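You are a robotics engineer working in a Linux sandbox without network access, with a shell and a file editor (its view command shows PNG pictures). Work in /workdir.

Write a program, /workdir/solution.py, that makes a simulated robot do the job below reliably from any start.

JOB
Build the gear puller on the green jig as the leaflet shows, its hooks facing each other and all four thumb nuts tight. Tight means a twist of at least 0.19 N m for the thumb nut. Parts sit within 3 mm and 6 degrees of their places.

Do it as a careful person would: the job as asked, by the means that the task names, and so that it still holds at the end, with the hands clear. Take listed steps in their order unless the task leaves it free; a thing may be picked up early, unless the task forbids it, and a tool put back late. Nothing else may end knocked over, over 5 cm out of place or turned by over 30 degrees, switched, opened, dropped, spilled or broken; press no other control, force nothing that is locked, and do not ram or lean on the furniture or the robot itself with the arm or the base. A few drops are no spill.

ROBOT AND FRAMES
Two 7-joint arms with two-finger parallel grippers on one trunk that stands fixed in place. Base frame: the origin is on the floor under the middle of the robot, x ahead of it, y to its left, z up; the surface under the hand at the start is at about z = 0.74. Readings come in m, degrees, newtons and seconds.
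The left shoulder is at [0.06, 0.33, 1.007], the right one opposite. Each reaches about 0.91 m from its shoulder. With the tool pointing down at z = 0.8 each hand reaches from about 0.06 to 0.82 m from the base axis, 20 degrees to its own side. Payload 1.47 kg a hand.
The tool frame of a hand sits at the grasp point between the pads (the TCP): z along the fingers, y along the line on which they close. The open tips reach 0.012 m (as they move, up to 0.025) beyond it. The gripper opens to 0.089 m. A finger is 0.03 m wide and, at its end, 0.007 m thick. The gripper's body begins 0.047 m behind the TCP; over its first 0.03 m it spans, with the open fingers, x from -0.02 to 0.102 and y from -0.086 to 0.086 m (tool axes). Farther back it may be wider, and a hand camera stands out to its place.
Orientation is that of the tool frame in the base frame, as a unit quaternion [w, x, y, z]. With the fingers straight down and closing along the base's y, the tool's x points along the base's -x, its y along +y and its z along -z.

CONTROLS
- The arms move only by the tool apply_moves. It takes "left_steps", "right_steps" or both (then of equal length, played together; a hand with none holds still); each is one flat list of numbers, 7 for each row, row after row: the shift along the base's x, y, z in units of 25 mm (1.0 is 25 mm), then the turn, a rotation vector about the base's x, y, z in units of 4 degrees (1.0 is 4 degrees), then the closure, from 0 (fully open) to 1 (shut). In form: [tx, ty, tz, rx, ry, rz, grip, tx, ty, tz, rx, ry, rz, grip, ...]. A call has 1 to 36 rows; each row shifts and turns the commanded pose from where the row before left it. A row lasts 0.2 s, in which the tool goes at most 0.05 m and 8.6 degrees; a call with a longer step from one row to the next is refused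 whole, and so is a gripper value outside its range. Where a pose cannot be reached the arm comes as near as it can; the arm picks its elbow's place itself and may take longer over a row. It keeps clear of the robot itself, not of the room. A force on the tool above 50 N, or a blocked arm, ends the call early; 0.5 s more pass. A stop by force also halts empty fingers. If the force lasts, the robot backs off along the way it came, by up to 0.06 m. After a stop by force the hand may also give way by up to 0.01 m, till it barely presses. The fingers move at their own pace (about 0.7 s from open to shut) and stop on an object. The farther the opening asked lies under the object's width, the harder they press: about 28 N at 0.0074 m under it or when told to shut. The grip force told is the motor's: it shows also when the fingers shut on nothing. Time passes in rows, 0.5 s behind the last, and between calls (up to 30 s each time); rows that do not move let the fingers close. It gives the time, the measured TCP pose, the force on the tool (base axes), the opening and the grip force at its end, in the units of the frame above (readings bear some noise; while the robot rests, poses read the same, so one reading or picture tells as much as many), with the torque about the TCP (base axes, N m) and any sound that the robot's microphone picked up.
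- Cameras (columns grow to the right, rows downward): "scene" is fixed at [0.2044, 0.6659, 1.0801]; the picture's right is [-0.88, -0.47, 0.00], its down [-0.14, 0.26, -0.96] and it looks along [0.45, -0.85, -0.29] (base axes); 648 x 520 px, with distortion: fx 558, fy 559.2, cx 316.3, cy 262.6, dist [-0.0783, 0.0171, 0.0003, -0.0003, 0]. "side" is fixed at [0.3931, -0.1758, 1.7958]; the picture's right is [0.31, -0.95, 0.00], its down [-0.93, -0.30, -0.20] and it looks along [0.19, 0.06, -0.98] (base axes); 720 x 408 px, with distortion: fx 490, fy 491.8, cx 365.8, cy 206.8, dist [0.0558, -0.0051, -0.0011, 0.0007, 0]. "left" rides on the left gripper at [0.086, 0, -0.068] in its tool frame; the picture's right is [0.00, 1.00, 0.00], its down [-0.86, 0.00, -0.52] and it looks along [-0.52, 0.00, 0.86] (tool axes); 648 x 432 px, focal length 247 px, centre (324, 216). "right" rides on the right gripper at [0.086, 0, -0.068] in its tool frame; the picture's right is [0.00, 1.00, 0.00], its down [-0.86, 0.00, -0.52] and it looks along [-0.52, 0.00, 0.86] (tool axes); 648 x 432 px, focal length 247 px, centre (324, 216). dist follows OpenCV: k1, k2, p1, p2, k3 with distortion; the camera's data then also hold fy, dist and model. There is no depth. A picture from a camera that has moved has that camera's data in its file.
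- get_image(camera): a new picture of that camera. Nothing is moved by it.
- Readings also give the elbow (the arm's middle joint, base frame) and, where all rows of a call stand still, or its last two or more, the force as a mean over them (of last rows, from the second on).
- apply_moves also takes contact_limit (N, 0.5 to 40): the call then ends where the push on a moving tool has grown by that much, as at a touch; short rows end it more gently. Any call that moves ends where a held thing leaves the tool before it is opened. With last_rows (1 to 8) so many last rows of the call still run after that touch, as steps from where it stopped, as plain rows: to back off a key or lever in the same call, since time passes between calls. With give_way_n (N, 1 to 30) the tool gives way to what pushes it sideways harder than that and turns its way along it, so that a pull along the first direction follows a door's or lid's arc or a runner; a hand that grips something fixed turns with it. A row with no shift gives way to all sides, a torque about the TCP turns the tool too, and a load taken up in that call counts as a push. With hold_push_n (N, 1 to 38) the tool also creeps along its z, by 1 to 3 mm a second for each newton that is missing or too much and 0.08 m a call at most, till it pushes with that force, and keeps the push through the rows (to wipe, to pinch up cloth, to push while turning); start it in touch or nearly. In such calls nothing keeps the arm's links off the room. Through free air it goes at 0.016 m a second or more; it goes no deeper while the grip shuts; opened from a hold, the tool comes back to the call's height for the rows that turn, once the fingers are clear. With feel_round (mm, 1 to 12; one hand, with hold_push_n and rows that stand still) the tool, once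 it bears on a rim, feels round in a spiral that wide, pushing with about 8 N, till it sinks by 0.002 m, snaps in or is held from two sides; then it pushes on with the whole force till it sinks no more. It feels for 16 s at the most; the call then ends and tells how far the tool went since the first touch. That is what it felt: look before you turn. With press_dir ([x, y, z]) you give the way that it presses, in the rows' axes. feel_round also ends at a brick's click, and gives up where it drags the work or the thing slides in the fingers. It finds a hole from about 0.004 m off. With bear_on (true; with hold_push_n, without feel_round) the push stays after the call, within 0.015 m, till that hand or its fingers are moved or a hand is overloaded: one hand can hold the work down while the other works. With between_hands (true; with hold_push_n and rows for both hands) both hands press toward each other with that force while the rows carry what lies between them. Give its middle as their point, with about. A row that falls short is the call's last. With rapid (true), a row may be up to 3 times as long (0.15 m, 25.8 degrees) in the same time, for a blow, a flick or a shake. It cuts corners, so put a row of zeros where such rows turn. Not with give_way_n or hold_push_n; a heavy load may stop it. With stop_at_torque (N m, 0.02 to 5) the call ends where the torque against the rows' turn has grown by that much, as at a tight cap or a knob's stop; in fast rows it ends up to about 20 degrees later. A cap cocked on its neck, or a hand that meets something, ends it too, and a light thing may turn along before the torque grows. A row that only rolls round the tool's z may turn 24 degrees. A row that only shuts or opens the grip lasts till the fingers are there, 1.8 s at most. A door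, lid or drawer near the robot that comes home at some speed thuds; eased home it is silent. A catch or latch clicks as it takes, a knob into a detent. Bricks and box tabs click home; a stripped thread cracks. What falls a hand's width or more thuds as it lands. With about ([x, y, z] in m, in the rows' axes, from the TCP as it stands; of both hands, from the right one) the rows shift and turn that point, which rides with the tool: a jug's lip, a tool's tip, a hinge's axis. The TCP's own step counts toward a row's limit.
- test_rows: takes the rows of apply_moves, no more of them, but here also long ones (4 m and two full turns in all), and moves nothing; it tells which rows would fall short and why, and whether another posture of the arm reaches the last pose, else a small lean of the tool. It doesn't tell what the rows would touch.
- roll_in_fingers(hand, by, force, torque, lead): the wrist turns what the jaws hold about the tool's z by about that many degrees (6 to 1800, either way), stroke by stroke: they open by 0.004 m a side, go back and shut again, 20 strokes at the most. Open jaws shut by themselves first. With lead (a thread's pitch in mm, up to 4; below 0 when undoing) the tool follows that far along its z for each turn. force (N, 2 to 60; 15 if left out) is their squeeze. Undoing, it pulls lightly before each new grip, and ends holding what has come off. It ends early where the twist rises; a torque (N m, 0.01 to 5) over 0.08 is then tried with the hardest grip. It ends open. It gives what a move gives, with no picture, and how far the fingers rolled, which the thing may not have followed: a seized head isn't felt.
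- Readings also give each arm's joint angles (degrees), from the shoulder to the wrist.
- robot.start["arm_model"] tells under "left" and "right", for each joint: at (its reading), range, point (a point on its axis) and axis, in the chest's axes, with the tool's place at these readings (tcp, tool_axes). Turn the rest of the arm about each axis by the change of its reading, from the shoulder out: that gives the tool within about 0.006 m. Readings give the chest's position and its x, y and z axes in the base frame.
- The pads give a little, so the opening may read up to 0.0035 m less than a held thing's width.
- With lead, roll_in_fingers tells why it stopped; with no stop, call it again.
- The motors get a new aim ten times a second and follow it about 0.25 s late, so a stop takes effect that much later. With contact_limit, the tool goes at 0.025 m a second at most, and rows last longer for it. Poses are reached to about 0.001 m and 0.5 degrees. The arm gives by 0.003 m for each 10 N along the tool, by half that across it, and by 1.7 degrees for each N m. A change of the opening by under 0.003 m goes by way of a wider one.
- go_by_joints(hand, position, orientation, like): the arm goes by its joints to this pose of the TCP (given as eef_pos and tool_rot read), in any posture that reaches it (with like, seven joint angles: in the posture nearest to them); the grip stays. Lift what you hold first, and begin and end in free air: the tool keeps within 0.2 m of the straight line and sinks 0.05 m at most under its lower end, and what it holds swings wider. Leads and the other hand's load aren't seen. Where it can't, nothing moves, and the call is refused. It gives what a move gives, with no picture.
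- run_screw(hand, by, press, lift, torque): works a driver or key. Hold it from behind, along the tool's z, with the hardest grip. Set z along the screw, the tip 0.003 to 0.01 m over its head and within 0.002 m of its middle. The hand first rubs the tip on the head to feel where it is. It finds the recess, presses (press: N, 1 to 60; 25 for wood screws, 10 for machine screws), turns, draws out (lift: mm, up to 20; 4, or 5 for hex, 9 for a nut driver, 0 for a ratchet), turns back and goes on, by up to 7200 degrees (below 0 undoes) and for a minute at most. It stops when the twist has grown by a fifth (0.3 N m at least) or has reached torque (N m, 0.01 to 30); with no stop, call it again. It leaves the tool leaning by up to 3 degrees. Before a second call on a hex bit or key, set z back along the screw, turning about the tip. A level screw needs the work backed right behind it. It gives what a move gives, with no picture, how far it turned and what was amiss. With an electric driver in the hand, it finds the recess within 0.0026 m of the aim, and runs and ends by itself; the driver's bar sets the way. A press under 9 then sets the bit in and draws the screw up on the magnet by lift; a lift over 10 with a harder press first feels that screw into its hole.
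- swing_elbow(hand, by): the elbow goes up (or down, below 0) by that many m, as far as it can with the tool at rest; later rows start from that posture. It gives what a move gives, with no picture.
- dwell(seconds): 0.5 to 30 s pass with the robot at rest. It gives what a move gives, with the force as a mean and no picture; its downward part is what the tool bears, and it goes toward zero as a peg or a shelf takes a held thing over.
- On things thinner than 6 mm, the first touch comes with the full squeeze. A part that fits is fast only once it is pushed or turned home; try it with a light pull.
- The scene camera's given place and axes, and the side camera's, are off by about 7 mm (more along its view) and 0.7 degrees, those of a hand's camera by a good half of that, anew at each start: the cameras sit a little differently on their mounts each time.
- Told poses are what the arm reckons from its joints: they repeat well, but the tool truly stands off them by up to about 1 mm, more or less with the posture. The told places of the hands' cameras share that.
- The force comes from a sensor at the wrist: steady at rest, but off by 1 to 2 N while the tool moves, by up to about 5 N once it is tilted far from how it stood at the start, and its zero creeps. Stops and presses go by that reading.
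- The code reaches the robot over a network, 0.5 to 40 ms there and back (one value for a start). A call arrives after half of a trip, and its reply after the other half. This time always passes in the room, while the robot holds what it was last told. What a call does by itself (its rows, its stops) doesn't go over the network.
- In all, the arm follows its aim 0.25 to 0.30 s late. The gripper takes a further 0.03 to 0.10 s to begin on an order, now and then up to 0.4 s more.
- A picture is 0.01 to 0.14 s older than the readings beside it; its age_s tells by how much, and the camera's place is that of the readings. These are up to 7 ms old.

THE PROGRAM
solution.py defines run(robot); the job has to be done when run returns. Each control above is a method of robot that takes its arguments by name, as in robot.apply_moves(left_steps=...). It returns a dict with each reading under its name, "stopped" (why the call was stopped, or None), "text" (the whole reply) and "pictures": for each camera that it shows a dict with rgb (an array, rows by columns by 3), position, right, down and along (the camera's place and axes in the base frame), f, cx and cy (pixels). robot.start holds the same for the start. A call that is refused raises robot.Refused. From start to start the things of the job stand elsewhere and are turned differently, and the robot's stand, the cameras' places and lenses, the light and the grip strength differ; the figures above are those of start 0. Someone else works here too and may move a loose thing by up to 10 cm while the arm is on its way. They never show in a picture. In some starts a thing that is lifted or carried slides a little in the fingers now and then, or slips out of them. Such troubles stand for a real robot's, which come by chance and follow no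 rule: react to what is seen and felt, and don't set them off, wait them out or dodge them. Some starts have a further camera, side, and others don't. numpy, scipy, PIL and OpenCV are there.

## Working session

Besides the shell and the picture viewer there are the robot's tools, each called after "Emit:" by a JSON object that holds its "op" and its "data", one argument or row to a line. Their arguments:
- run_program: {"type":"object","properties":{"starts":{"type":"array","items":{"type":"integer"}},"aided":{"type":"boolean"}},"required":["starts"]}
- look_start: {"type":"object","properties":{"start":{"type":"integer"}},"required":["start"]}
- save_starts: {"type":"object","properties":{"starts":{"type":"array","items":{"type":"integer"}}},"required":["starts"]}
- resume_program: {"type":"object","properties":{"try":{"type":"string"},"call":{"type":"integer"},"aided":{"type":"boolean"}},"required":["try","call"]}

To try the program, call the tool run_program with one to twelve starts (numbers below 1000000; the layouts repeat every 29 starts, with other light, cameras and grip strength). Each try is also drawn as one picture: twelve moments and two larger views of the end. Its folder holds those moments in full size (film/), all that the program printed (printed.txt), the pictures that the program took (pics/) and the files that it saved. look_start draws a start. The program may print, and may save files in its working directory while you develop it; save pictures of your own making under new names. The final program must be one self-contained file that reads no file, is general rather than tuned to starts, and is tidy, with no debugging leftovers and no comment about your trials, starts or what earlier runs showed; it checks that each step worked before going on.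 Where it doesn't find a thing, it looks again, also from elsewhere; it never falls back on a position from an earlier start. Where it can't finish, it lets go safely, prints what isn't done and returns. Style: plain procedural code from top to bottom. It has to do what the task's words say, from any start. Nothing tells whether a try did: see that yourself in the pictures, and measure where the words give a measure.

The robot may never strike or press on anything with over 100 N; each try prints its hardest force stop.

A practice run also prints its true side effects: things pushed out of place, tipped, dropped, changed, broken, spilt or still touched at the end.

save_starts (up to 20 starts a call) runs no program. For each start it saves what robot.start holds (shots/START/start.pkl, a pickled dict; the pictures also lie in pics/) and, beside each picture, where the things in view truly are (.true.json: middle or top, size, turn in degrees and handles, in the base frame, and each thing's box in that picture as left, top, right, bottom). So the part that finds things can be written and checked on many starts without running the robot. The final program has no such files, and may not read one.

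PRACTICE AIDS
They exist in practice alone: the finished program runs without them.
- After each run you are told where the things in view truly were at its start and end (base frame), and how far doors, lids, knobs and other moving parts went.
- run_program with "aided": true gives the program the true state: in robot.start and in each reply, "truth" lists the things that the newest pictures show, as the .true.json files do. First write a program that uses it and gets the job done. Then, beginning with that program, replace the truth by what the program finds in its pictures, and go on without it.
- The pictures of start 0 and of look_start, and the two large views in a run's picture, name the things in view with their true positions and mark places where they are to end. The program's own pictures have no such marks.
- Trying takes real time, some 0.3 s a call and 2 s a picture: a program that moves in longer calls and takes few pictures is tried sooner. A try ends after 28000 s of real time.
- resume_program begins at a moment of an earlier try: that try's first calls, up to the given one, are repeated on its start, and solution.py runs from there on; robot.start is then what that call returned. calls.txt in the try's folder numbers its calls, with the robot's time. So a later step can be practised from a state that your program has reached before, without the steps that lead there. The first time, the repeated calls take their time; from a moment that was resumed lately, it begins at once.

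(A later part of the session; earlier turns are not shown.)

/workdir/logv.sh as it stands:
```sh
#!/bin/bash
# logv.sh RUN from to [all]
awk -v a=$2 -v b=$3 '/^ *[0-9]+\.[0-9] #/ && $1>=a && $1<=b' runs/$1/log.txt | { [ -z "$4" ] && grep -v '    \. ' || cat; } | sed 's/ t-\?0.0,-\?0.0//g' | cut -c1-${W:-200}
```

Emit:
{"op": "run_program", "data": {
  "starts": [0,1,2,6,8,15,18,19,21,23,25,28],
  "aided": true
}}

```text
start 0: the program ran to its end; ended at 862 s after 510 calls; force stops 0; side effects: none; picture: runs/010_start0/film.png
truly, at the start (base frame, m): puller bolt middle [0.686, -0.264, 0.76], turned -2.0 degrees; puller bolt middle [0.654, -0.259, 0.76], turned 82.0 degrees; puller bolt middle [0.439, 0.205, 0.76], turned 164.0 degrees; puller bolt middle [0.512, -0.073, 0.76], turned 61.0 degrees; link strap middle [0.496, 0.106, 0.757], turned -74.0 degrees; link strap middle [0.546, 0.119, 0.757], turned -78.0 degrees; link strap middle [0.597, 0.132, 0.757], turned -73.0 degrees; link strap middle [0.647, 0.145, 0.757], turned -76.0 degrees; red puller yoke middle [0.841, 0.155, 0.748], turned 165.0 degrees; puller leg middle [0.743, -0.204, 0.748], turned 108.0 degrees; puller leg middle [0.739, -0.459, 0.748], turned -75.0 degrees; thumb nut middle [0.497, -0.002, 0.748], turned -75.0 degrees; thumb nut middle [0.462, -0.174, 0.748], turned 27.0 degrees; thumb nut middle [0.72, -0.092, 0.748], turned -136.0 degrees; thumb nut middle [0.521, -0.337, 0.748], turned 65.0 degrees; strap rest middle [0.572, 0.125, 0.747], turned 14.0 degrees
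truly, at the end (base frame, m): puller bolt middle [0.64, -0.197, 0.767], turned 22.0 degrees; puller bolt middle [0.64, -0.133, 0.767], turned 82.0 degrees; puller bolt middle [0.59, -0.221, 0.767], turned -40.0 degrees; link strap middle [0.615, -0.209, 0.754], turned -154.0 degrees; link strap middle [0.616, -0.121, 0.754], turned 154.0 degrees; link strap middle [0.615, -0.12, 0.774], turned 154.0 degrees; link strap middle [0.615, -0.208, 0.774], turned -154.0 degrees; red puller yoke middle [0.639, -0.164, 0.764], turned -90.0 degrees; puller leg middle [0.547, -0.113, 0.764], turned 90.0 degrees; puller leg middle [0.546, -0.217, 0.764], turned -89.0 degrees; thumb nut middle [0.59, -0.109, 0.784], turned -104.0 degrees; thumb nut middle [0.59, -0.221, 0.784], turned -3.0 degrees; thumb nut middle [0.64, -0.197, 0.784], turned -164.0 degrees; thumb nut middle [0.64, -0.133, 0.784], turned 51.0 degrees; longest screwdriver shank middle [0.68, 0.515, 0.814], turned -70.0 degrees; brass ferrule middle [0.54, 0.3, 0.747], turned -90.0 degrees

start 1: the program ran to its end; ended at 982 s after 531 calls; force stops 0; side effects: none; picture: runs/010_start1/film.png
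truly, at the start (base frame, m): puller bolt middle [0.866, 0.289, 0.76], turned -180.0 degrees; puller bolt middle [0.655, 0.083, 0.76], turned -73.0 degrees; puller bolt middle [0.363, 0.181, 0.76], turned 160.0 degrees; puller bolt middle [0.63, 0.156, 0.76], turned -29.0 degrees; link strap middle [0.626, 0.264, 0.757], turned -100.0 degrees; link strap middle [0.677, 0.253, 0.757], turned -104.0 degrees; link strap middle [0.727, 0.243, 0.757], turned -99.0 degrees; link strap middle [0.778, 0.232, 0.757], turned -102.0 degrees; red puller yoke middle [0.344, 0.034, 0.748], turned 6.0 degrees; puller leg middle [0.625, -0.18, 0.748], turned 91.0 degrees; puller leg middle [0.745, -0.003, 0.748], turned 173.0 degrees; thumb nut middle [0.71, -0.36, 0.748], turned -100.0 degrees; thumb nut middle [0.671, -0.116, 0.748], turned -8.0 degrees; thumb nut middle [0.713, -0.23, 0.748], turned 100.0 degrees; thumb nut middle [0.785, -0.152, 0.747], turned 11.0 degrees; brass ferrule middle [0.568, 0.395, 0.747], turned -90.0 degrees
truly, at the end (base frame, m): puller bolt middle [0.59, -0.071, 0.767], turned 139.0 degrees; puller bolt middle [0.64, -0.047, 0.767], turned -98.0 degrees; puller bolt middle [0.59, 0.041, 0.767], turned 141.0 degrees; puller bolt middle [0.64, 0.017, 0.767], turned -38.0 degrees; link strap middle [0.616, -0.058, 0.754], turned -155.0 degrees; link strap middle [0.616, 0.029, 0.754], turned 154.0 degrees; link strap middle [0.616, 0.029, 0.774], turned 154.0 degrees; link strap middle [0.615, -0.059, 0.774], turned 25.0 degrees; red puller yoke middle [0.639, -0.015, 0.764], turned -90.0 degrees; puller leg middle [0.547, 0.037, 0.764], turned 89.0 degrees; puller leg middle [0.547, -0.067, 0.764], turned -88.0 degrees; thumb nut middle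 [0.64, 0.017, 0.784], turned -87.0 degrees; thumb nut middle [0.59, 0.041, 0.784], turned 24.0 degrees; thumb nut middle [0.64, -0.047, 0.784], turned 93.0 degrees; thumb nut middle [0.59, -0.071, 0.784], turned -4.0 degrees; plumb bob middle [0.492, -0.607, 0.749], turned -86.0 degrees
Not done: the full twist wasn't felt on 2 of the nuts.

start 2: the program ran to its end; ended at 158 s after 97 calls; force stops 0; side effects: none; picture: runs/010_start2/film.png
truly, at the start (base frame, m): puller bolt middle [0.513, 0.1, 0.76], turned -137.0 degrees; puller bolt middle [0.872, 0.189, 0.76], turned 107.0 degrees; puller bolt middle [0.42, 0.069, 0.76], turned -172.0 degrees; puller bolt middle [0.482, 0.063, 0.76], turned -160.0 degrees; link strap middle [0.497, 0.241, 0.757], turned -97.0 degrees; link strap middle [0.548, 0.233, 0.757], turned -101.0 degrees; link strap middle [0.599, 0.225, 0.757], turned -96.0 degrees; link strap middle [0.651, 0.216, 0.757], turned -99.0 degrees; red puller yoke middle [0.714, 0.022, 0.748], turned -140.0 degrees; puller leg middle [0.658, -0.227, 0.748], turned 96.0 degrees; puller leg middle [0.557, -0.292, 0.748], turned -11.0 degrees; thumb nut middle [0.461, -0.351, 0.748], turned -88.0 degrees; thumb nut middle [0.383, -0.056, 0.748], turned -82.0 degrees; thumb nut middle [0.798, -0.355, 0.748], turned -151.0 degrees; thumb nut middle [0.564, -0.193, 0.748], turned 24.0 degrees; strap rest middle [0.574, 0.229, 0.747], turned -9.0 degrees
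truly, at the end (base frame, m): puller bolt middle [0.64, -0.097, 0.767], turned -142.0 degrees; puller bolt middle [0.872, 0.189, 0.76], turned 107.0 degrees; puller bolt middle [0.59, -0.009, 0.767], turned -143.0 degrees; puller bolt middle [0.64, -0.033, 0.767], turned -151.0 degrees; link strap middle [0.497, 0.241, 0.757], turned -97.0 degrees; link strap middle [0.548, 0.233, 0.757], turned -101.0 degrees; link strap middle [0.599, 0.225, 0.757], turned -96.0 degrees; link strap middle [0.651, 0.216, 0.757], turned -99.0 degrees; red puller yoke middle [0.714, 0.022, 0.748], turned -140.0 degrees; puller leg middle [0.658, -0.227, 0.748], turned 96.0 degrees; puller leg middle [0.557, -0.292, 0.748], turned -11.0 degrees; thumb nut middle [0.461, -0.351, 0.748], turned -88.0 degrees; thumb nut middle [0.383, -0.056, 0.748], turned -82.0 degrees; thumb nut middle [0.798, -0.355, 0.748], turned -151.0 degrees; thumb nut middle [0.564, -0.193, 0.748], turned 24.0 degrees; brass ferrule middle [0.54, 0.4, 0.747], turned -90.0 degrees
Not done: these parts aren't in place: bolt, strap, strap, yoke, left leg, right leg, strap, strap, nut, nut, nut, nut

start 6: the program ran to its end; ended at 475 s after 272 calls; force stops 0; side effects: none; picture: runs/010_start6/film.png
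truly, at the start (base frame, m): puller bolt middle [0.739, 0.246, 0.76], turned -28.0 degrees; puller bolt middle [0.477, 0.066, 0.76], turned 92.0 degrees; puller bolt middle [0.428, -0.103, 0.76], turned 123.0 degrees; puller bolt middle [0.517, -0.256, 0.76], turned -21.0 degrees; link strap middle [0.634, 0.173, 0.757], turned -89.0 degrees; link strap middle [0.686, 0.172, 0.757], turned -93.0 degrees; link strap middle [0.738, 0.171, 0.757], turned -88.0 degrees; link strap middle [0.79, 0.171, 0.757], turned -91.0 degrees; red puller yoke middle [0.634, 0.028, 0.748], turned 36.0 degrees; puller leg middle [0.736, -0.248, 0.748], turned 93.0 degrees; puller leg middle [0.81, -0.342, 0.748], turned 162.0 degrees; thumb nut middle [0.763, -0.055, 0.748], turned -124.0 degrees; thumb nut middle [0.662, -0.363, 0.748], turned 49.0 degrees; thumb nut middle [0.793, -0.124, 0.748], turned 177.0 degrees; thumb nut middle [0.668, -0.456, 0.748], turned -145.0 degrees; longest screwdriver shank middle [0.73, 0.565, 0.814], turned -70.0 degrees
truly, at the end (base frame, m): puller bolt middle [0.641, -0.17, 0.767], turned -30.0 degrees; puller bolt middle [0.64, -0.059, 0.767], turned 87.0 degrees; puller bolt middle [0.691, -0.147, 0.767], turned 90.0 degrees; puller bolt middle [0.69, -0.083, 0.767], turned -30.0 degrees; link strap middle [0.665, -0.07, 0.754], turned -27.0 degrees; link strap middle [0.666, -0.071, 0.774], turned -25.0 degrees; link strap middle [0.666, -0.158, 0.754], turned -154.0 degrees; link strap middle [0.8, 0.186, 0.757], turned -105.0 degrees; red puller yoke middle [0.69, -0.115, 0.764], turned -89.0 degrees; puller leg middle [0.597, -0.063, 0.764], turned 89.0 degrees; puller leg middle [0.598, -0.167, 0.764], turned -88.0 degrees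; thumb nut middle [0.763, -0.055, 0.748], turned -124.0 degrees; thumb nut middle [0.662, -0.363, 0.748], turned 49.0 degrees; thumb nut middle [0.793, -0.124, 0.748], turned 177.0 degrees; thumb nut middle [0.668, -0.456, 0.748], turned -145.0 degrees; brass ferrule middle [0.59, 0.35, 0.747], turned -90.0 degrees
Not done: these parts aren't in place: strap, nut, nut, nut, nut

start 8: the program ran to its end; ended at 801 s after 468 calls; force stops 0; side effects: none; picture: runs/010_start8/film.png
truly, at the start (base frame, m): puller bolt middle [0.434, -0.071, 0.76], turned 39.0 degrees; puller bolt middle [0.576, 0.103, 0.76], turned 46.0 degrees; puller bolt middle [0.396, 0.175, 0.76], turned -2.0 degrees; puller bolt middle [0.458, -0.134, 0.76], turned -81.0 degrees; link strap middle [0.642, 0.181, 0.757], turned -85.0 degrees; link strap middle [0.694, 0.184, 0.757], turned -89.0 degrees; link strap middle [0.746, 0.186, 0.757], turned -84.0 degrees; link strap middle [0.798, 0.189, 0.757], turned -87.0 degrees; red puller yoke middle [0.7, 0.056, 0.748], turned -99.0 degrees; puller leg middle [0.685, -0.28, 0.748], turned 69.0 degrees; puller leg middle [0.74, -0.123, 0.748], turned -68.0 degrees; thumb nut middle [0.625, -0.381, 0.748], turned 82.0 degrees; thumb nut middle [0.305, -0.148, 0.748], turned 97.0 degrees; thumb nut middle [0.487, 0.076, 0.748], turned -179.0 degrees; thumb nut middle [0.529, -0.375, 0.748], turned -152.0 degrees; brass ferrule middle [0.54, 0.4, 0.747], turned -90.0 degrees
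truly, at the end (base frame, m): puller bolt middle [0.64, -0.097, 0.767], turned 21.0 degrees; puller bolt middle [0.64, -0.033, 0.767], turned 22.0 degrees; puller bolt middle [0.59, -0.009, 0.767], turned -39.0 degrees; puller bolt middle [0.59, -0.121, 0.767], turned -100.0 degrees; link strap middle [0.616, -0.021, 0.754], turned -26.0 degrees; link strap middle [0.616, -0.021, 0.774], turned -26.0 degrees; link strap middle [0.615, -0.109, 0.754], turned 26.0 degrees; link strap middle [0.615, -0.109, 0.774], turned 26.0 degrees; red puller yoke middle [0.639, -0.065, 0.764], turned -90.0 degrees; puller leg middle [0.547, -0.013, 0.764], turned 89.0 degrees; puller leg middle [0.547, -0.117, 0.764], turned -89.0 degrees; thumb nut middle [0.64, -0.097, 0.784], turned 67.0 degrees; thumb nut middle [0.59, -0.121, 0.784], turned 86.0 degrees; thumb nut middle [0.64, -0.033, 0.784], turned 155.0 degrees; thumb nut middle [0.59, -0.009, 0.784], turned -151.0 degrees; plumb bob middle [0.492, -0.657, 0.749], turned -86.0 degrees

start 15: the program ran to its end; ended at 490 s after 316 calls; force stops 0; side effects: none; picture: runs/010_start15/film.png
truly, at the start (base frame, m): puller bolt middle [0.493, 0.147, 0.76], turned -84.0 degrees; puller bolt middle [0.48, 0.199, 0.76], turned -79.0 degrees; puller bolt middle [0.703, -0.038, 0.76], turned 9.0 degrees; puller bolt middle [0.742, -0.065, 0.76], turned -127.0 degrees; link strap middle [0.596, 0.349, 0.757], turned -91.0 degrees; link strap middle [0.648, 0.346, 0.757], turned -95.0 degrees; link strap middle [0.7, 0.344, 0.757], turned -90.0 degrees; link strap middle [0.752, 0.341, 0.757], turned -93.0 degrees; red puller yoke middle [0.728, 0.19, 0.748], turned 166.0 degrees; puller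 leg middle [0.638, -0.151, 0.748], turned 110.0 degrees; puller leg middle [0.752, 0.074, 0.748], turned 77.0 degrees; thumb nut middle [0.567, -0.078, 0.748], turned 109.0 degrees; thumb nut middle [0.823, -0.219, 0.748], turned 147.0 degrees; thumb nut middle [0.438, -0.128, 0.748], turned -161.0 degrees; thumb nut middle [0.448, 0.023, 0.748], turned 179.0 degrees; brass ferrule middle [0.568, 0.445, 0.747], turned -90.0 degrees
truly, at the end (base frame, m): puller bolt middle [0.64, 0.003, 0.767], turned -87.0 degrees; puller bolt middle [0.64, 0.067, 0.767], turned -95.0 degrees; puller bolt middle [0.59, 0.091, 0.767], turned 30.0 degrees; puller bolt middle [0.59, -0.021, 0.767], turned -93.0 degrees; link strap middle [0.596, 0.349, 0.757], turned -91.0 degrees; link strap middle [0.615, 0.079, 0.754], turned 154.0 degrees; link strap middle [0.7, 0.344, 0.757], turned -90.0 degrees; link strap middle [0.615, -0.009, 0.754], turned -154.0 degrees; red puller yoke middle [0.638, 0.035, 0.764], turned -90.0 degrees; puller leg middle [0.661, -0.151, 0.748], turned -50.0 degrees; puller leg middle [0.752, 0.074, 0.748], turned 77.0 degrees; thumb nut middle [0.567, -0.078, 0.748], turned 109.0 degrees; thumb nut middle [0.823, -0.219, 0.748], turned 147.0 degrees; thumb nut middle [0.438, -0.128, 0.748], turned -161.0 degrees; thumb nut middle [0.448, 0.023, 0.748], turned 179.0 degrees; plumb bob middle [0.492, -0.557, 0.749], turned -86.0 degrees
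Not done: these parts aren't in place: left leg, right leg, strap, strap, nut, nut, nut, nut

start 18: the program ran to its end; ended at 1042 s after 591 calls; force stops 0; side effects: none; picture: runs/010_start18/film.png
truly, at the start (base frame, m): puller bolt middle [0.832, 0.156, 0.76], turned -43.0 degrees; puller bolt middle [0.409, -0.168, 0.76], turned 110.0 degrees; puller bolt middle [0.797, -0.158, 0.76], turned 92.0 degrees; puller bolt middle [0.443, 0.015, 0.76], turned -103.0 degrees; link strap middle [0.544, 0.139, 0.757], turned -58.0 degrees; link strap middle [0.589, 0.165, 0.757], turned -62.0 degrees; link strap middle [0.634, 0.191, 0.757], turned -57.0 degrees; link strap middle [0.679, 0.217, 0.757], turned -60.0 degrees; red puller yoke middle [0.707, 0.016, 0.748], turned -67.0 degrees; puller leg middle [0.686, -0.277, 0.748], turned 75.0 degrees; puller leg middle [0.542, -0.403, 0.748], turned 87.0 degrees; thumb nut middle [0.455, -0.059, 0.748], turned -110.0 degrees; thumb nut middle [0.414, -0.107, 0.748], turned -147.0 degrees; thumb nut middle [0.779, -0.272, 0.748], turned 97.0 degrees; thumb nut middle [0.707, -0.347, 0.748], turned 151.0 degrees; strap rest middle [0.611, 0.178, 0.747], turned 30.0 degrees
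truly, at the end (base frame, m): puller bolt middle [0.59, -0.171, 0.767], turned -40.0 degrees; puller bolt middle [0.64, -0.147, 0.767], turned 82.0 degrees; puller bolt middle [0.59, -0.059, 0.767], turned 141.0 degrees; puller bolt middle [0.64, -0.083, 0.767], turned -98.0 degrees; link strap middle [0.615, -0.071, 0.754], turned -26.0 degrees; link strap middle [0.615, -0.071, 0.774], turned -26.0 degrees; link strap middle [0.615, -0.159, 0.754], turned 26.0 degrees; link strap middle [0.615, -0.158, 0.774], turned 26.0 degrees; red puller yoke middle [0.639, -0.114, 0.764], turned -90.0 degrees; puller leg middle [0.547, -0.063, 0.764], turned 90.0 degrees; puller leg middle [0.546, -0.167, 0.764], turned -89.0 degrees; thumb nut middle [0.59, -0.059, 0.784], turned -139.0 degrees; thumb nut middle [0.64, -0.147, 0.784], turned 171.0 degrees; thumb nut middle [0.59, -0.171, 0.784], turned 148.0 degrees; thumb nut middle [0.64, -0.083, 0.784], turned 161.0 degrees; brass ferrule middle [0.54, 0.35, 0.747], turned -90.0 degrees
Not done: the full twist wasn't felt on 4 of the nuts.

start 19: the program ran to its end; ended at 852 s after 477 calls; force stops 0; side effects: none; picture: runs/010_start19/film.png
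truly, at the start (base frame, m): puller bolt middle [0.499, -0.151, 0.76], turned 66.0 degrees; puller bolt middle [0.728, -0.098, 0.76], turned -62.0 degrees; puller bolt middle [0.481, 0.118, 0.76], turned 57.0 degrees; puller bolt middle [0.696, -0.017, 0.76], turned 132.0 degrees; link strap middle [0.544, 0.232, 0.757], turned -86.0 degrees; link strap middle [0.596, 0.234, 0.757], turned -90.0 degrees; link strap middle [0.648, 0.236, 0.757], turned -85.0 degrees; link strap middle [0.7, 0.238, 0.757], turned -88.0 degrees; red puller yoke middle [0.706, 0.078, 0.748], turned -89.0 degrees; puller leg middle [0.616, -0.121, 0.748], turned 94.0 degrees; puller leg middle [0.831, -0.253, 0.748], turned -49.0 degrees; thumb nut middle [0.728, -0.137, 0.748], turned -91.0 degrees; thumb nut middle [0.694, -0.212, 0.748], turned -36.0 degrees; thumb nut middle [0.633, 0.15, 0.748], turned 4.0 degrees; thumb nut middle [0.6, -0.186, 0.748], turned -114.0 degrees; strap rest middle [0.622, 0.235, 0.747], turned 2.0 degrees
truly, at the end (base frame, m): puller bolt middle [0.64, 0.017, 0.767], turned 82.0 degrees; puller bolt middle [0.59, -0.071, 0.767], turned -40.0 degrees; puller bolt middle [0.64, -0.047, 0.767], turned 21.0 degrees; puller bolt middle [0.59, 0.041, 0.767], turned 141.0 degrees; link strap middle [0.615, 0.029, 0.754], turned -26.0 degrees; link strap middle [0.615, 0.029, 0.774], turned -26.0 degrees; link strap middle [0.615, -0.059, 0.754], turned 25.0 degrees; link strap middle [0.615, -0.058, 0.774], turned 25.0 degrees; red puller yoke middle [0.639, -0.015, 0.764], turned -90.0 degrees; puller leg middle [0.548, 0.036, 0.764], turned 90.0 degrees; puller leg middle [0.547, -0.067, 0.764], turned -88.0 degrees; thumb nut middle [0.59, -0.071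, 0.784], turned -152.0 degrees; thumb nut middle [0.59, 0.041, 0.784], turned -54.0 degrees; thumb nut middle [0.64, 0.017, 0.784], turned -39.0 degrees; thumb nut middle [0.64, -0.047, 0.784], turned -129.0 degrees; plumb bob middle [0.492, -0.607, 0.749], turned -86.0 degrees

start 21: the program ran to its end; ended at 928 s after 515 calls; force stops 0; side effects: none; picture: runs/010_start21/film.png
truly, at the start (base frame, m): puller bolt middle [0.769, 0.078, 0.76], turned -63.0 degrees; puller bolt middle [0.401, 0.155, 0.76], turned -80.0 degrees; puller bolt middle [0.592, 0.09, 0.76], turned 90.0 degrees; puller bolt middle [0.566, 0.198, 0.76], turned 57.0 degrees; link strap middle [0.627, 0.242, 0.757], turned -90.0 degrees; link strap middle [0.679, 0.24, 0.757], turned -94.0 degrees; link strap middle [0.731, 0.238, 0.757], turned -89.0 degrees; link strap middle [0.783, 0.236, 0.757], turned -92.0 degrees; red puller yoke middle [0.742, -0.048, 0.748], turned -34.0 degrees; puller leg middle [0.665, -0.211, 0.748], turned 126.0 degrees; puller leg middle [0.797, -0.285, 0.748], turned 180.0 degrees; thumb nut middle [0.607, -0.284, 0.748], turned 161.0 degrees; thumb nut middle [0.577, -0.166, 0.748], turned -75.0 degrees; thumb nut middle [0.402, -0.003, 0.748], turned 158.0 degrees; thumb nut middle [0.56, -0.118, 0.748], turned 3.0 degrees; brass ferrule middle [0.568, 0.395, 0.747], turned -90.0 degrees
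truly, at the end (base frame, m): puller bolt middle [0.59, -0.071, 0.767], turned -100.0 degrees; puller bolt middle [0.64, -0.047, 0.767], turned -98.0 degrees; puller bolt middle [0.64, 0.017, 0.767], turned 82.0 degrees; puller bolt middle [0.59, 0.041, 0.767], turned 21.0 degrees; link strap middle [0.615, -0.059, 0.754], turned 25.0 degrees; link strap middle [0.615, 0.029, 0.774], turned -26.0 degrees; link strap middle [0.615, 0.029, 0.754], turned -26.0 degrees; link strap middle [0.615, -0.058, 0.774], turned -155.0 degrees; red puller yoke middle [0.639, -0.015, 0.764], turned -90.0 degrees; puller leg middle [0.547, 0.036, 0.764], turned 90.0 degrees; puller leg middle [0.547, -0.067, 0.764], turned -88.0 degrees; thumb nut middle [0.59, -0.071, 0.784], turned 158.0 degrees; thumb nut middle [0.59, 0.041, 0.784], turned -92.0 degrees; thumb nut middle [0.64, 0.017, 0.784], turned 145.0 degrees; thumb nut middle [0.64, -0.047, 0.784], turned 31.0 degrees; plumb bob middle [0.492, -0.607, 0.749], turned -86.0 degrees

start 23: the program ran to its end; ended at 218 s after 139 calls; force stops 0; side effects: none; picture: runs/010_start23/film.png
truly, at the start (base frame, m): puller bolt middle [0.879, 0.291, 0.76], turned -82.0 degrees; puller bolt middle [0.428, 0.052, 0.76], turned 150.0 degrees; puller bolt middle [0.707, 0.031, 0.76], turned -67.0 degrees; puller bolt middle [0.605, 0.183, 0.76], turned -48.0 degrees; link strap middle [0.432, 0.268, 0.757], turned -92.0 degrees; link strap middle [0.484, 0.265, 0.757], turned -96.0 degrees; link strap middle [0.536, 0.262, 0.757], turned -91.0 degrees; link strap middle [0.588, 0.258, 0.757], turned -94.0 degrees; red puller yoke middle [0.691, 0.229, 0.748], turned 8.0 degrees; puller leg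 middle [0.656, -0.06, 0.748], turned 76.0 degrees; puller leg middle [0.687, -0.158, 0.748], turned 8.0 degrees; thumb nut middle [0.567, -0.152, 0.748], turned 137.0 degrees; thumb nut middle [0.46, 0.004, 0.748], turned -146.0 degrees; thumb nut middle [0.507, -0.06, 0.748], turned 16.0 degrees; thumb nut middle [0.553, -0.065, 0.748], turned -105.0 degrees; strap rest middle [0.51, 0.263, 0.747], turned -4.0 degrees
truly, at the end (base frame, m): puller bolt middle [0.879, 0.291, 0.76], turned -82.0 degrees; puller bolt middle [0.64, 0.117, 0.767], turned 150.0 degrees; puller bolt middle [0.59, 0.141, 0.767], turned -31.0 degrees; puller bolt middle [0.64, 0.053, 0.767], turned -88.0 degrees; link strap middle [0.432, 0.268, 0.757], turned -92.0 degrees; link strap middle [0.484, 0.265, 0.757], turned -96.0 degrees; link strap middle [0.536, 0.262, 0.757], turned -91.0 degrees; link strap middle [0.588, 0.258, 0.757], turned -94.0 degrees; red puller yoke middle [0.691, 0.229, 0.748], turned 8.0 degrees; puller leg middle [0.656, -0.06, 0.748], turned 76.0 degrees; puller leg middle [0.687, -0.158, 0.748], turned 8.0 degrees; thumb nut middle [0.567, -0.152, 0.748], turned 137.0 degrees; thumb nut middle [0.46, 0.004, 0.748], turned -146.0 degrees; thumb nut middle [0.507, -0.06, 0.748], turned 16.0 degrees; thumb nut middle [0.553, -0.065, 0.748], turned -105.0 degrees; plumb bob middle [0.492, -0.507, 0.749], turned -86.0 degrees
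Not done: these parts aren't in place: bolt, strap, strap, yoke, left leg, right leg, strap, strap, nut, nut, nut, nut

start 25: the program ran to its end; ended at 1301 s after 651 calls; force stops 0; side effects: none; picture: runs/010_start25/film.png
truly, at the start (base frame, m): puller bolt middle [0.729, 0.27, 0.76], turned -57.0 degrees; puller bolt middle [0.516, 0.033, 0.76], turned 106.0 degrees; puller bolt middle [0.77, -0.021, 0.76], turned -147.0 degrees; puller bolt middle [0.679, 0.28, 0.76], turned -142.0 degrees; link strap middle [0.638, 0.197, 0.757], turned -84.0 degrees; link strap middle [0.69, 0.2, 0.757], turned -88.0 degrees; link strap middle [0.742, 0.204, 0.757], turned -83.0 degrees; link strap middle [0.794, 0.208, 0.757], turned -86.0 degrees; red puller yoke middle [0.794, 0.075, 0.748], turned -80.0 degrees; puller leg middle [0.754, -0.252, 0.748], turned 113.0 degrees; puller leg middle [0.63, -0.426, 0.748], turned -37.0 degrees; thumb nut middle [0.783, -0.067, 0.748], turned 121.0 degrees; thumb nut middle [0.609, -0.202, 0.748], turned 35.0 degrees; thumb nut middle [0.526, -0.218, 0.748], turned -146.0 degrees; thumb nut middle [0.558, -0.299, 0.748], turned -119.0 degrees
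truly, at the end (base frame, m): puller bolt middle [0.74, -0.033, 0.767], turned -97.0 degrees; puller bolt middle [0.74, -0.097, 0.767], turned 81.0 degrees; puller bolt middle [0.69, -0.009, 0.767], turned -159.0 degrees; puller bolt middle [0.69, -0.121, 0.767], turned -160.0 degrees; link strap middle [0.715, -0.021, 0.754], turned 155.0 degrees; link strap middle [0.714, -0.02, 0.774], turned 154.0 degrees; link strap middle [0.715, -0.109, 0.754], turned -155.0 degrees; link strap middle [0.715, -0.108, 0.774], turned -154.0 degrees; red puller yoke middle [0.723, -0.066, 0.764], turned -88.0 degrees; puller leg middle [0.647, -0.013, 0.764], turned 89.0 degrees; puller leg middle [0.647, -0.117, 0.764], turned -89.0 degrees; thumb nut middle [0.69, -0.121, 0.784], turned 114.0 degrees; thumb nut middle [0.74, -0.097, 0.784], turned -21.0 degrees; thumb nut middle [0.74, -0.033, 0.784], turned 168.0 degrees; thumb nut middle [0.69, -0.009, 0.784], turned -108.0 degrees; plumb bob middle [0.592, -0.657, 0.749], turned -86.0 degrees

start 28: the program ran to its end; ended at 651 s after 378 calls; force stops 0; side effects: none; picture: runs/010_start28/film.png
truly, at the start (base frame, m): puller bolt middle [0.705, -0.104, 0.76], turned -93.0 degrees; puller bolt middle [0.812, 0.178, 0.76], turned -179.0 degrees; puller bolt middle [0.746, 0.114, 0.76], turned 85.0 degrees; puller bolt middle [0.514, 0.333, 0.76], turned 2.0 degrees; link strap middle [0.458, 0.245, 0.757], turned -89.0 degrees; link strap middle [0.51, 0.243, 0.757], turned -93.0 degrees; link strap middle [0.562, 0.242, 0.757], turned -88.0 degrees; link strap middle [0.614, 0.241, 0.757], turned -91.0 degrees; red puller yoke middle [0.615, 0.084, 0.748], turned -44.0 degrees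; puller leg middle [0.736, -0.238, 0.748], turned 105.0 degrees; puller leg middle [0.591, -0.257, 0.748], turned 124.0 degrees; thumb nut middle [0.458, -0.034, 0.748], turned 119.0 degrees; thumb nut middle [0.437, -0.296, 0.748], turned -60.0 degrees; thumb nut middle [0.77, -0.057, 0.747], turned 71.0 degrees; thumb nut middle [0.488, -0.265, 0.748], turned -62.0 degrees; strap rest middle [0.536, 0.243, 0.747], turned -1.0 degrees
truly, at the end (base frame, m): puller bolt middle [0.59, -0.009, 0.767], turned -86.0 degrees; puller bolt middle [0.59, -0.121, 0.767], turned -154.0 degrees; puller bolt middle [0.64, -0.097, 0.767], turned 93.0 degrees; puller bolt middle [0.64, -0.033, 0.767], turned 139.0 degrees; link strap middle [0.615, -0.021, 0.754], turned -27.0 degrees; link strap middle [0.614, -0.108, 0.774], turned 26.0 degrees; link strap middle [0.615, -0.11, 0.754], turned 26.0 degrees; link strap middle [0.615, -0.021, 0.774], turned -27.0 degrees; red puller yoke middle [0.638, -0.065, 0.764], turned -91.0 degrees; puller leg middle [0.548, -0.012, 0.764], turned 89.0 degrees; puller leg middle [0.548, -0.117, 0.764], turned -88.0 degrees; thumb nut middle [0.64, -0.033, 0.784], turned 88.0 degrees; thumb nut middle [0.437, -0.296, 0.748], turned -57.0 degrees; thumb nut middle [0.77, -0.057, 0.747], turned 71.0 degrees; thumb nut middle [0.488, -0.265, 0.748], turned -62.0 degrees; brass ferrule middle [0.54, 0.4, 0.747], turned -90.0 degrees
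Stopped early: the right arm didn't get to its place: out of reach
Not done: these parts aren't in place: nut, nut, nut
```

```bash
cd /workdir
for s in 2 23; do echo "== $s"; W=170 ./logv.sh 010_start$s 60 2000 | grep -v -e ' held ' -e ' jig \[' -e SEAT -e seated -e down -e 'found strap' -e 'found nut'| tail -22; done; echo == 6;  W=170 ./logv.sh 010_start6 400 2000 | grep -v -e ' held ' -e ' jig \[' | tail -20
```

```text
== 2
  62.2 #11 mount left 0.951 [-1.1 0.85 -3.2]
  62.2 #11 jig 0.68 (575.3 -65.2 752.0 y-0.0) leaflet (826.3 -72.7 740.0 y-3.0)
  62.2 #11 found yoke 0.746 (714.5 20.4 740.0 y-50.1)
  62.2 #11 found left leg 0.687 (701.1 -218.4 740.0 y5.9)
  62.2 #11 found right leg 0.64 (570.5 -250.9 740.0 y78.8)
  62.2 #11 found bolt 0.688 (420.0 68.8 740.0 y6.9)
  62.2 #11 found bolt 0.64 (872.5 188.8 740.0 y46.6)
  62.2 #11 found bolt 0.635 (482.2 63.0 740.0 y18.9)
  62.2 #11 found bolt 0.622 (513.1 99.3 740.0 y43.4)
  62.2 #11 PICK bolt left True 0.12 (482.2 63.0 785.8 y-41.1) 0.02
  77.3 #12 check bolt 0.667 0 (482.2 63.0 740.0 y21.1) was (482.2 63.0 740.0 y18.9)
  91.9 #15 PICK bolt left True 1.66 (511.6 100.3 787.3 y-31.6 t-5.1,3.1) 0.02
  97.9 #16 check bolt 0.665 0 (513.0 99.6 740.0 y35.5) was (513.1 99.3 740.0 y43.4)
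 112.7 #19 PICK bolt left True 0.219 (420.0 68.8 785.8 y-53.1) 0.02
 117.5 #20 check bolt 0.524 0 (420.1 68.9 740.0 y9.6) was (420.0 68.8 740.0 y6.9)
 131.4 #22 pushed [0.41 -0.20 3.4]
 148.7 #23 FELT ['clock: 148.7', "left joints allow a turn about the tool's z of: [200.0, -200.0]", 'the left tool went since the first touch: [0.0004, -0.0002, -0.003]']
== 23
 127.6 #23    not lying bolt 0.435 (505.9 247.9 752.0 y-3.8)
 127.6 #23    not lying bolt 0.421 (696.5 193.0 740.0 y-82.9)
 127.6 #23    not lying bolt 0.417 (686.2 261.3 740.0 y97.5)
 127.6 #23    not lying bolt 0.405 (526.4 26.4 752.0 y88.9)
 127.6 #23    not lying bolt 0.399 (461.2 290.8 755.0 y176.5)
 127.6 #23    not lying bolt 0.395 (802.6 139.1 752.0 y-94.8)
 127.6 #23    not lying bolt 0.395 (510.4 285.4 740.0 y176.9)
 127.6 #23    not lying bolt 0.394 (460.4 255.5 740.0 y178.2)
 127.6 #23    not lying bolt 0.394 (684.4 275.1 740.0 y-82.5)
 127.6 #23    not lying bolt 0.378 (526.0 146.0 752.0 y-86.5)
 127.6 #23    not lying bolt 0.373 (454.7 250.4 752.0 y-0.3)
 127.6 #23    not lying bolt 0.361 (682.6 263.9 752.0 y89.8)
 127.6 #23    not lying bolt 0.356 (681.3 262.9 755.0 y90.0)
 127.6 #23    not bolt 0.355 (872.5 293.3 752.0 y32.5)
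 127.6 #23 PICK bolt left True 0.176 (428.2 52.4 785.8 y-31.0) 0.02
 141.5 #24 check bolt 0.732 0 (428.3 52.6 740.0 y29.8) was (428.2 52.4 740.0 y29.0)
 156.2 #27 PICK bolt left True 0.308 (605.1 183.5 785.8 y8.2) 0.02
 160.6 #28 check bolt 0.724 0 (605.0 183.2 740.0 y13.2) was (605.1 183.5 740.0 y8.2)
 174.5 #30 pushed [0.97 0.15 3.5]
 191.7 #31 FELT ['clock: 191.7', "left joints allow a turn about the tool's z of: [190.0, -210.0]", 'the left tool went since the first touch: [-0.0046, 0.0022, -0.0048]'
 196.0 #32 PICK bolt left True 1.75 (706.8 31.7 785.8 y-55.8) 0.02
 199.8 #33 check bolt 0.742 0 (706.9 31.3 740.0 y53.8) was (706.8 31.7 740.0 y49.2)
== 6
 403.5 #54 SEAT right leg 0.162 (599.5 -173.3 782.9 y1.6)
 414.4 #55 down [-0.04 0.60 0.30]
 416.8 #56 seated right leg 0.3 0.537 (0.0 0.8 0.0 y-0.2)
 416.8 #56 PICK strap left True 10.9 (685.7 173.4 781.2 y-93.0 t0.2,4.0) 0.032
 426.4 #57 check strap 0.569 0 (686.0 171.7 755.0 y86.9) was (685.6 171.7 755.0 y87.0)
 432.5 #57 touch -0.811
 435.6 #58 SEAT strap 0.505 (664.7 -70.2 798.5 y-25.7 t-3.6,1.7)
 443.8 #59 down [0.11 -0.34 0.20]
 446.1 #60 seated strap 0.2 0.652 (-0.4 -0.3 0.0 y0.9)
 446.1 #60 PICK strap left False 55 (783.2 170.3 772.9 y-0.5 t-24.0,0.2) 0.087
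 451.4 #61 check strap 0.53 0 (789.8 170.1 755.0 y89.1) was (790.3 170.3 755.0 y89.5)
 456.0 #61 MISSED True 0.0404
 459.0 #61 PICK strap left False 55 (782.8 170.2 772.9 y-0.9 t-24.0,0.4) 0.087
 459.8 #62 check strap 0.112 0 (787.0 169.5 755.0 y88.9) was (789.8 170.1 755.0 y89.1)
 459.8 #62 LOOK NEAR strap [0.79 0.17]
 468.9 #65 found strap 0.544 (799.7 185.7 755.0 y75.1)
 468.9 #65    not strap 0.48 (800.7 185.9 752.0 y74.8)
```

```bash
cd /workdir && echo == 15;  W=170 ./logv.sh 010_start15 250 2000 | grep -v -e ' jig \[' | head -50; echo == 28; W=330 ./logv.sh 010_start28 600 2000 all | tail -32
```

```text
== 15
 255.5 #39 held yoke 0.548 0.574 0.956 (32.3 0.0 26.6 y0.1 t-0.3,-0.2) was (32.9 0.0 25.9 y-0.0) op 11.6
 255.5 #39 SEAT yoke 0.315 (606.7 36.0 781.9 y0.1)
 260.0 #40 held yoke 0.455 0.537 1.67 (32.4 0.0 26.6 y-0.2 t1.1,0.5) was (32.9 0.0 25.9 y-0.0) op 11.6
 267.8 #40 down [0.57 -0.23 0.20]
 270.9 #41 seated yoke 0.2 0.523 (0.1 -0.2 0.0 y0.2)
 270.9 #41 PICK left leg right True 5.64 (638.3 -144.8 767.0 y20.0) 0.027
 282.1 #42 check left leg 0.651 0.513 (676.9 -131.3 740.0 y19.5) was (676.9 -130.9 740.0 y20.0)
 288.9 #42 SEAT left leg 0.471 (549.7 93.0 783.0 y-1.6)
 288.9 #42 LOST left leg
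 290.8 #42 LOOK NEAR left leg [0.64 -0.14]
 304.8 #45 found left leg 0.566 (697.7 -126.6 740.0 y39.6)
 304.8 #45    not left leg 0.403 (708.2 -118.5 740.0 y38.7)
 304.8 #45    not left leg 0.35 (695.8 -124.6 752.0 y39.4)
 304.8 #45 PICK left leg right True 2.87 (666.1 -152.7 767.0 y39.6) 0.027
 309.7 #46 check left leg 0.549 0.684 (697.6 -126.2 740.0 y39.9) was (697.7 -126.6 740.0 y39.6)
 309.7 #46 LOOK ALL OVER left leg
 370.2 #58    not left leg 0.641 (710.8 89.0 740.0 y166.9)
 370.2 #58    not left leg 0.625 (697.8 -126.6 740.0 y39.5)
 370.2 #58    not left leg 0.463 (706.5 -119.3 740.0 y39.3)
 370.2 #58    not left leg 0.395 (595.6 320.7 740.0 y179.2)
 370.2 #58    not left leg 0.369 (700.4 315.5 740.0 y-5.0)
 370.2 #58    not left leg 0.355 (704.6 91.1 755.0 y167.3)
 370.2 #58 LOOK ALL OVER left leg
 481.5 #80    not left leg 0.577 (710.7 89.0 740.0 y167.6)
 481.5 #80    not left leg 0.565 (697.5 -126.7 740.0 y39.6)
 481.5 #80    not left leg 0.405 (688.6 -135.6 740.0 y38.5)
 481.5 #80    not left leg 0.362 (724.4 85.3 740.0 y167.8)
== 28
 621.8 #76    . l rows 18  (361.3 499.1 1048.8 y30.1 t0.1,-0.2) F [0.20 0.20 -0.30] M [-0.02 0.01 0.00] op 35.2 0   
 621.8 #76    . miss l [1.3 -0.90 -1.2] [0.22 0.06 0.13] spare 253
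 625.5 #76    . r rows 9  (437.5 -296.7 890.6 y-0.2 t0.1,0.2) F [0.60 -0.40 0.50] M [0.05 0.09 -0.01] op 60.0 0   
 625.5 #76    . miss r [0.25 -0.34 0.60] [-0.23 0.11 -0.14] spare 319
 627.5 #76    . r joints (437.4 -296.6 890.6 y-0.2 t0.1,0.2) F [0.70 -0.50 0.80] M [0.07 0.10 -0.01] op 60.0 0.1   
 628.8 #76    . r rows 4  (437.6 -296.1 820.6 y-0.2 t0.2,0.2) F [0.20 -0.20 0.60] M [0.03 0.03 0.00] op 60.0 0   
 628.8 #76    . miss r [0.35 0.26 -0.33] [-0.23 0.23 -0.14] spare 340
 628.8 #77 check nut 0.642 0.288 (437.1 -296.4 740.0 y-0.0) was (437.3 -296.4 740.0 y-0.1)
 630.0 #77    . r rows 1  (437.1 -296.2 820.9 y-0.2 t0.2,0.2) F [0.30 -0.20 0.40] M [0.03 0.05 -0.01] op 36.0 0.1   
 632.8 #77    . r rows 11 {'contact_limit': 5} (436.9 -296.7 767.9 y-0.2 t-0.0,-0.2) F [0.70 -0.40 0.80] M [0.06 0.10 -0.01] op 36.0 0.1   
 633.8 #77    . r rows 1  (437.0 -296.8 768.0 y-0.2 t-0.0,-0.2) F [0.70 -0.50 0.90] M [0.04 0.09 -0.01] op 24.0 27.7   HT nut 0.0 0.3 20.0 0 -60
 635.7 #77    . r rows 5  (436.5 -296.4 821.2 y-0.2 t-0.0,-0.2) F [0.50 -0.40 0.30] M [0.06 0.07 -0.02] op 0.0 22.7 stopped in row 5 (right hand): the held thing left the tool;  HT nut 0.5 -0.1 73.2 0 -57
 635.7 #77    . miss r [0.00 0.00 0.00] [0.00 0.00 0.00] spare 341
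 635.7 #77 SEAT nut 0.0774 (638.6 -97.4 804.0 y14.9)
 635.7 #77 LOST nut
 636.9 #77    . r rows 1  (436.4 -296.4 821.2 y-0.2 t-0.0,-0.2) F [0.50 -0.50 0.10] M [0.07 0.08 -0.01] op 32.0 0.1   
 637.9 #77    . r rows 2  (436.2 -296.5 841.4 y-0.2 t-0.1,-0.3) F [0.40 -0.20 0.50] M [0.04 0.06 -0.01] op 32.0 0.1   
 637.9 #77    . miss r [-0.30 -0.10 0.20] [0.11 -0.11 -0.00] spare 336
 637.9 #77 LOOK NEAR nut [0.44 -0.30]
 641.1 #77    . r rows 7  (322.1 -296.0 889.9 y-0.1 t-28.2,-0.3) F [0.00 0.00 0.90] M [-0.01 0.09 0.02] op 88.8 0.1   
 641.1 #77    . miss r [-0.03 0.40 -0.10] [0.33 -0.24 0.08] spare 543
 642.1 #77    . r joints (322.1 -296.4 890.4 y-0.2 t-28.0,-0.1) F [0.30 -0.20 0.90] M [0.00 0.12 0.02] op 88.8 0.1   
 643.4 #77    . r rows 2  (323.4 -296.3 877.2 y-0.3 t-27.7,0.1) F [0.10 0.30 1.2] M [-0.04 0.10 -0.01] op 88.8 0.1  {'right hand out of reach, approached as far as the arm can': 'row 2 (row 2: joint 2, 4 at its end (1 is at the shoulder); short by 0.007 m and 0.0 degrees)'} 
 643.4 #77    . miss r [0.00 0.00 0.00] [0.00 0.00 0.00] spare 548
 643.4 #77 STUCK out of reach roached as far as the arm can: row 2 (row 2: joint 2, 4 at its end (1 is at the shoulder); short by 0.007 m and 0.0 degrees) right joints allow a turn about the tool's z of: [110.0, -230.0] chest position: [0.0002, 0.0002, 1.007] chest axes: [[1.0, 0.0001, 0.0], [-0.0001, 1.0, 0.0], [0.0, 0.0, 1.0]]
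 644.6 #77    . r rows 3  (322.8 -296.2 929.8 y-0.2 t-27.8,0.2) F [0.00 0.00 1.0] M [-0.01 0.09 0.01] op 88.8 0   
 644.6 #77    . miss r [-0.60 0.10 -0.20] [-0.11 -0.11 -0.03] spare 512
 646.7 #77    . r joints (322.5 -296.3 929.6 y0.1 t-27.7,-0.0) F [0.00 0.10 1.1] M [-0.02 0.09 0.01] op 88.8 0.1   
 648.7 #77    . r rows 3  (323.2 -295.6 877.1 y0.1 t-28.0,-0.1) F [0.40 -0.10 1.4] M [0.00 0.17 0.02] op 88.8 0.1  {'right hand out of reach, approached as far as the arm can': 'row 3 (row 3: joint 2, 4 at its end (1 is at the shoulder); short by 0.007 m and 0.0 degrees)'} 
 648.7 #77    . miss r [0.00 0.00 0.00] [0.00 0.00 0.00] spare 550
 651.1 #77    . r rows 9  (360.0 -501.0 1050.3 y-29.9 t0.2,-0.2) F [0.40 -0.50 0.60] M [0.08 0.07 -0.02] op 88.8 0.1   
 651.1 #77    . miss r [0.00 -1.0 0.30] [0.17 0.19 0.09] spare 253
```

```bash
cd /workdir && for s in 0 1 8 18 19 21 25 28; do echo "== $s grip $(grep 'op 2[34]' runs/010_start$s/log.txt | grep 'HT nut' | head -3 | sed 's/.*op [0-9.]* \([0-9.]*\).*/\1/' | tr '\n' ' ')"; grep -e 'stroke True' -e tighten runs/010_start$s/log.txt | sed "s/'bolt'/b/; s/' nut'/n/; s/, 0.767//; s/, 0.784//" | awk '{ $1="";$2=""; printf "%s |", $0; if ($3=="stroke") ; } END {print ""}' | sed 's/tighten//g; s/  stroke/\nstroke/g; s/[][(),]//g; s/\.0 / /g; s/False/F/g; s/True/T/g' | cut -c1-260; done; cat exp_nut.py | head -60
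```

```text
== 0 grip 28.1 27.9 28.2 

stroke T 0.0488 b 82 n 73 |   0.21 0 T b 80 n 55 |   0.3 0.02 F b 80 n 50 |   0.3 0.02 F b 79 n 49 |
stroke T 0.134 b 21 n -156 |   0.21 0 T b 21 n -163 |   0.3 -0.02 F b 20 n -165 |   0.3 0.04 F b 20 n -166 |
stroke T 0.166 b 141 n -81 |   0.21 0 T b 141 n -101 |   0.3 0.02 F b 140 n -103 |   0.3 0.02 F b 140 n -105 |
stroke T 0.235 b -39 n 10 |   0.21 0.02 T b -39 n 2 |   0.3 0 F b -40 n -2 |   0.3 0.05 F b -40 n -3 |
== 1 grip 21.7 20.8 20.7 

stroke T -0.0275 b -39 n -71 |   0.21 0.02 F b -40 n -86 |   0.3 0.05 F b -40 n -88 |   0.3 0.04 F b -41 n -89 |   0.21 0.04 T b -41 n -90 |
stroke T 0.042 b -99 n 112 |   0.21 0.01 F b -100 n 93 |   0.3 0.02 F b -100 n 92 |   0.3 0.03 F b -100 n 91 |   0.21 0.05 T b -100 n 90 |
stroke T 0.333 b 140 n 40 |   0.21 -0.01 F b 140 n 27 |   0.3 0.04 F b 140 n 26 |   0.3 0.02 F b 140 n 25 |   0.21 0.02 F b 139 n 24 |   0.3 0.02 F b 139 n 23 |   0.21 0.03 F b 139 n 22 |
stroke T 0.121 b 141 n 20 |   0.21 0 F b 141 n 1 |   0.3 0.02 F b 140 n 0 |   0.3 0.04 F b 140 n -1 |   0.21 -0.02 F b 140 n -2 |   0.3 0.03 F b 140 n -3 |   0.21 0.02 F b 139 n -4 |
== 8 grip 26.8 26.9 26.8 

stroke T 0.0365 b 21 n 161 |   0.21 0.01 T b 20 n 159 |   0.3 0 F b 19 n 154 |   0.3 -0.01 F b 19 n 152 |
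stroke T -0.167 b 21 n 69 |   0.21 0.01 T b 21 n 68 |   0.3 0.02 F b 20 n 67 |   0.3 0.02 F b 20 n 65 |
stroke T -0.124 b -39 n -124 |   0.21 -0.01 T b -39 n -147 |   0.3 0.04 F b -39 n -151 |   0.3 0.02 F b -40 n -152 |
stroke T 0.249 b -99 n 104 |   0.21 0.01 T b -99 n 90 |   0.3 -0.02 F b -99 n 87 |   0.3 -0.05 F b -100 n 86 |
== 18 grip 22.5 22.2 21.1 

stroke T 0.142 b -98 n 175 |   0.21 0 F b -100 n 163 |   0.3 0.01 F b -100 n 161 |   0.3 0.01 F b -101 n 160 |   0.21 -0.01 F b -101 n 159 |   0.3 0.04 F b -101 n 158 |   0.21 0.04 F b -101 n 157 |
stroke T 0.221 b 81 n -176 |   0.21 0.03 F b 80 n 174 |   0.3 0.02 F b 80 n 173 |   0.3 0.03 F b 80 n 171 |   0.21 0.02 F b 79 n 170 |   0.3 0.01 F b 79 n 169 |   0.21 0.06 F b 79 n 168 |
stroke T -0.0688 b 141 n -117 |   0.21 0 F b 141 n -133 |   0.3 0.03 F b 140 n -137 |   0.3 0.03 F b 140 n -138 |   0.21 0.02 F b 140 n -139 |   0.3 0.02 F b 140 n -139 |   0.21 0.02 F b 139 n -140 |
stroke T 0.0504 b -39 n 165 |   0.21 0.03 F b -39 n 155 |   0.3 0.04 F b -39 n 152 |   0.3 0.03 F b -40 n 151 |   0.21 0.03 F b -40 n 149 |   0.3 0.03 F b -40 n 149 |   0.21 0.03 F b -40 n 148 |
== 19 grip 27.9 28.1 27.9 

stroke T 0.243 b 82 n -25 |   0.21 0.02 T b 81 n -32 |   0.3 0.01 F b 80 n -41 |   0.3 0.06 F b 79 n -42 |
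stroke T -0.0286 b 21 n -107 |   0.21 0.02 T b 21 n -123 |   0.3 0.05 F b 20 n -130 |   0.3 0.02 F b 20 n -131 |
stroke T -0.161 b 141 n -33 |   0.21 -0.01 T b 141 n -48 |   0.3 0.01 F b 141 n -53 |   0.3 0 F b 140 n -54 |
stroke T 0.348 b -39 n -131 |   0.21 0.01 T b -39 n -143 |   0.3 0.01 F b -39 n -150 |   0.3 0.06 F b -40 n -152 |
== 21 grip 28 28.2 28.4 

stroke T -0.159 b 82 n 162 |   0.21 0.02 T b 81 n 153 |   0.3 0.01 F b 79 n 144 |   0.3 0.03 F b 79 n 142 |
stroke T 0.0356 b -99 n 55 |   0.21 -0.01 T b -99 n 38 |   0.3 0 T b -99 n 32 |   0.3 0.01 F b -100 n 30 |
stroke T 0.115 b 21 n -70 |   0.21 0.03 T b 21 n -86 |   0.3 0.04 F b 20 n -91 |   0.3 0.01 F b 20 n -93 |
stroke T -0.063 b -99 n 179 |   0.21 0.07 T b -99 n 167 |   0.3 -0.02 F b -100 n 160 |   0.3 0.01 F b -100 n 158 |
== 25 grip 23.7 23.8 24 

stroke T -0.144 b -98 n -159 |   0.21 0 T b -99 n 172 |   0.3 0.02 F b -100 n 166 |   0.3 0.04 F b -101 n 164 |
stroke T -0.0384 b 81 n 11 |   0.21 -0.01 F b 80 n -14 |   0.3 0.03 F b 80 n -17 |   0.3 0 F b 79 n -19 |   0.21 0.02 F b 79 n -22 |   0.3 0.02 F b 79 n -23 |   0.21 0.03 T b 79 n -24 |
stroke T 0.12 b -159 n -22 |   0.21 0 F b -159 n -68 |   0.3 -0.03 F b -160 n -104 |   0.3 0.04 F b -160 n -109 |   0.21 0.03 T b -160 n -109 |
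stroke T 0.289 b -159 n 170 |   0.21 0.01 F b -160 n 129 |   0.3 0.02 F b -160 n 116 |   0.3 0 F b -160 n 114 |   0.21 0 T b -160 n 114 |
== 28 grip 27.8 28.3 28.1 

stroke T -0.0774 b 142 n 111 |   0.21 0 T b 141 n 95 |   0.3 -0.01 F b 140 n 89 |   0.3 0.05 F b 139 n 88 |


def run(robot):
    job = {"robot": robot, "reading": robot.start, "grip": dict.fromkeys(HANDS, 0.0), "mount": dict.fromkeys(HANDS, MOUNT)}
    hand = "left"
    def go(turn, dz, grip, lead_rows=0, per=24, **opt):
        n = max(1, int(np.ceil(abs(turn) / per)))
        job["grip"][hand] = grip
        rows = still(lead_rows) + [(np.array([0, 0, dz / n]), np.array([0, 0, turn / n]))] * n
        return send(job, hand, rows, **opt)
    def truth(T=None):
        T = T or job["reading"].get("truth") or []
        log(job, "   truth", [(t["name"][-4:], t["yaw"], t["centre"][2]) for t in T if abs(t["centre"][0] - .64) < .005 and abs(t["centre"][1] - .017) < .005])
    closed, opened = 1 - 0.0195 / WIDE_OPEN, 1 - 0.030 / WIDE_OPEN
    go(0, 0, opened)
    go(168, 0, opened)
    for k in range(10):
        go(0, 0, closed)
        stopped = go(-336, -0.0011, closed, stop_at_torque=0.08)
        truth()
        if stopped:
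            break
        go(0, 0, opened)
        go(336, 0, opened)
    take_picture(job, hand)
    truth(job["truth"])
    for limit in (0.12, 0.18, 0.22, 0.25, 0.28, 0.31, 0.35, 0.45):
        go(0, 0, opened)
        go(20, 0, opened)
        go(0, 0, 1.0)
        log(job, "LIMIT", limit)
        go(-60, 0, 1.0, per=3, stop_at_torque=limit)
        log(job, job["reading"]["stopped"])
        truth()
        take_picture(job, hand)
        truth(job["truth"])
    go(0, 0, opened)
    for per in (8, 24):
        go(120, 0, opened)
        go(0, 0, 1.0)
        go(-120, 0, 1.0, per=per, stop_at_torque=0.45)
        go(0, 0, opened)
        take_picture(job, hand)
        truth(job["truth"])
    job["reading"] = robot.roll_in_fingers(hand=hand, by=90, torque=0.6, force=60)
    log_reply(job, hand, "roll")
    take_picture(job, hand)
    truth(job["truth"])
    go(0, 0.04, opened)
    take_picture(job, hand)
```

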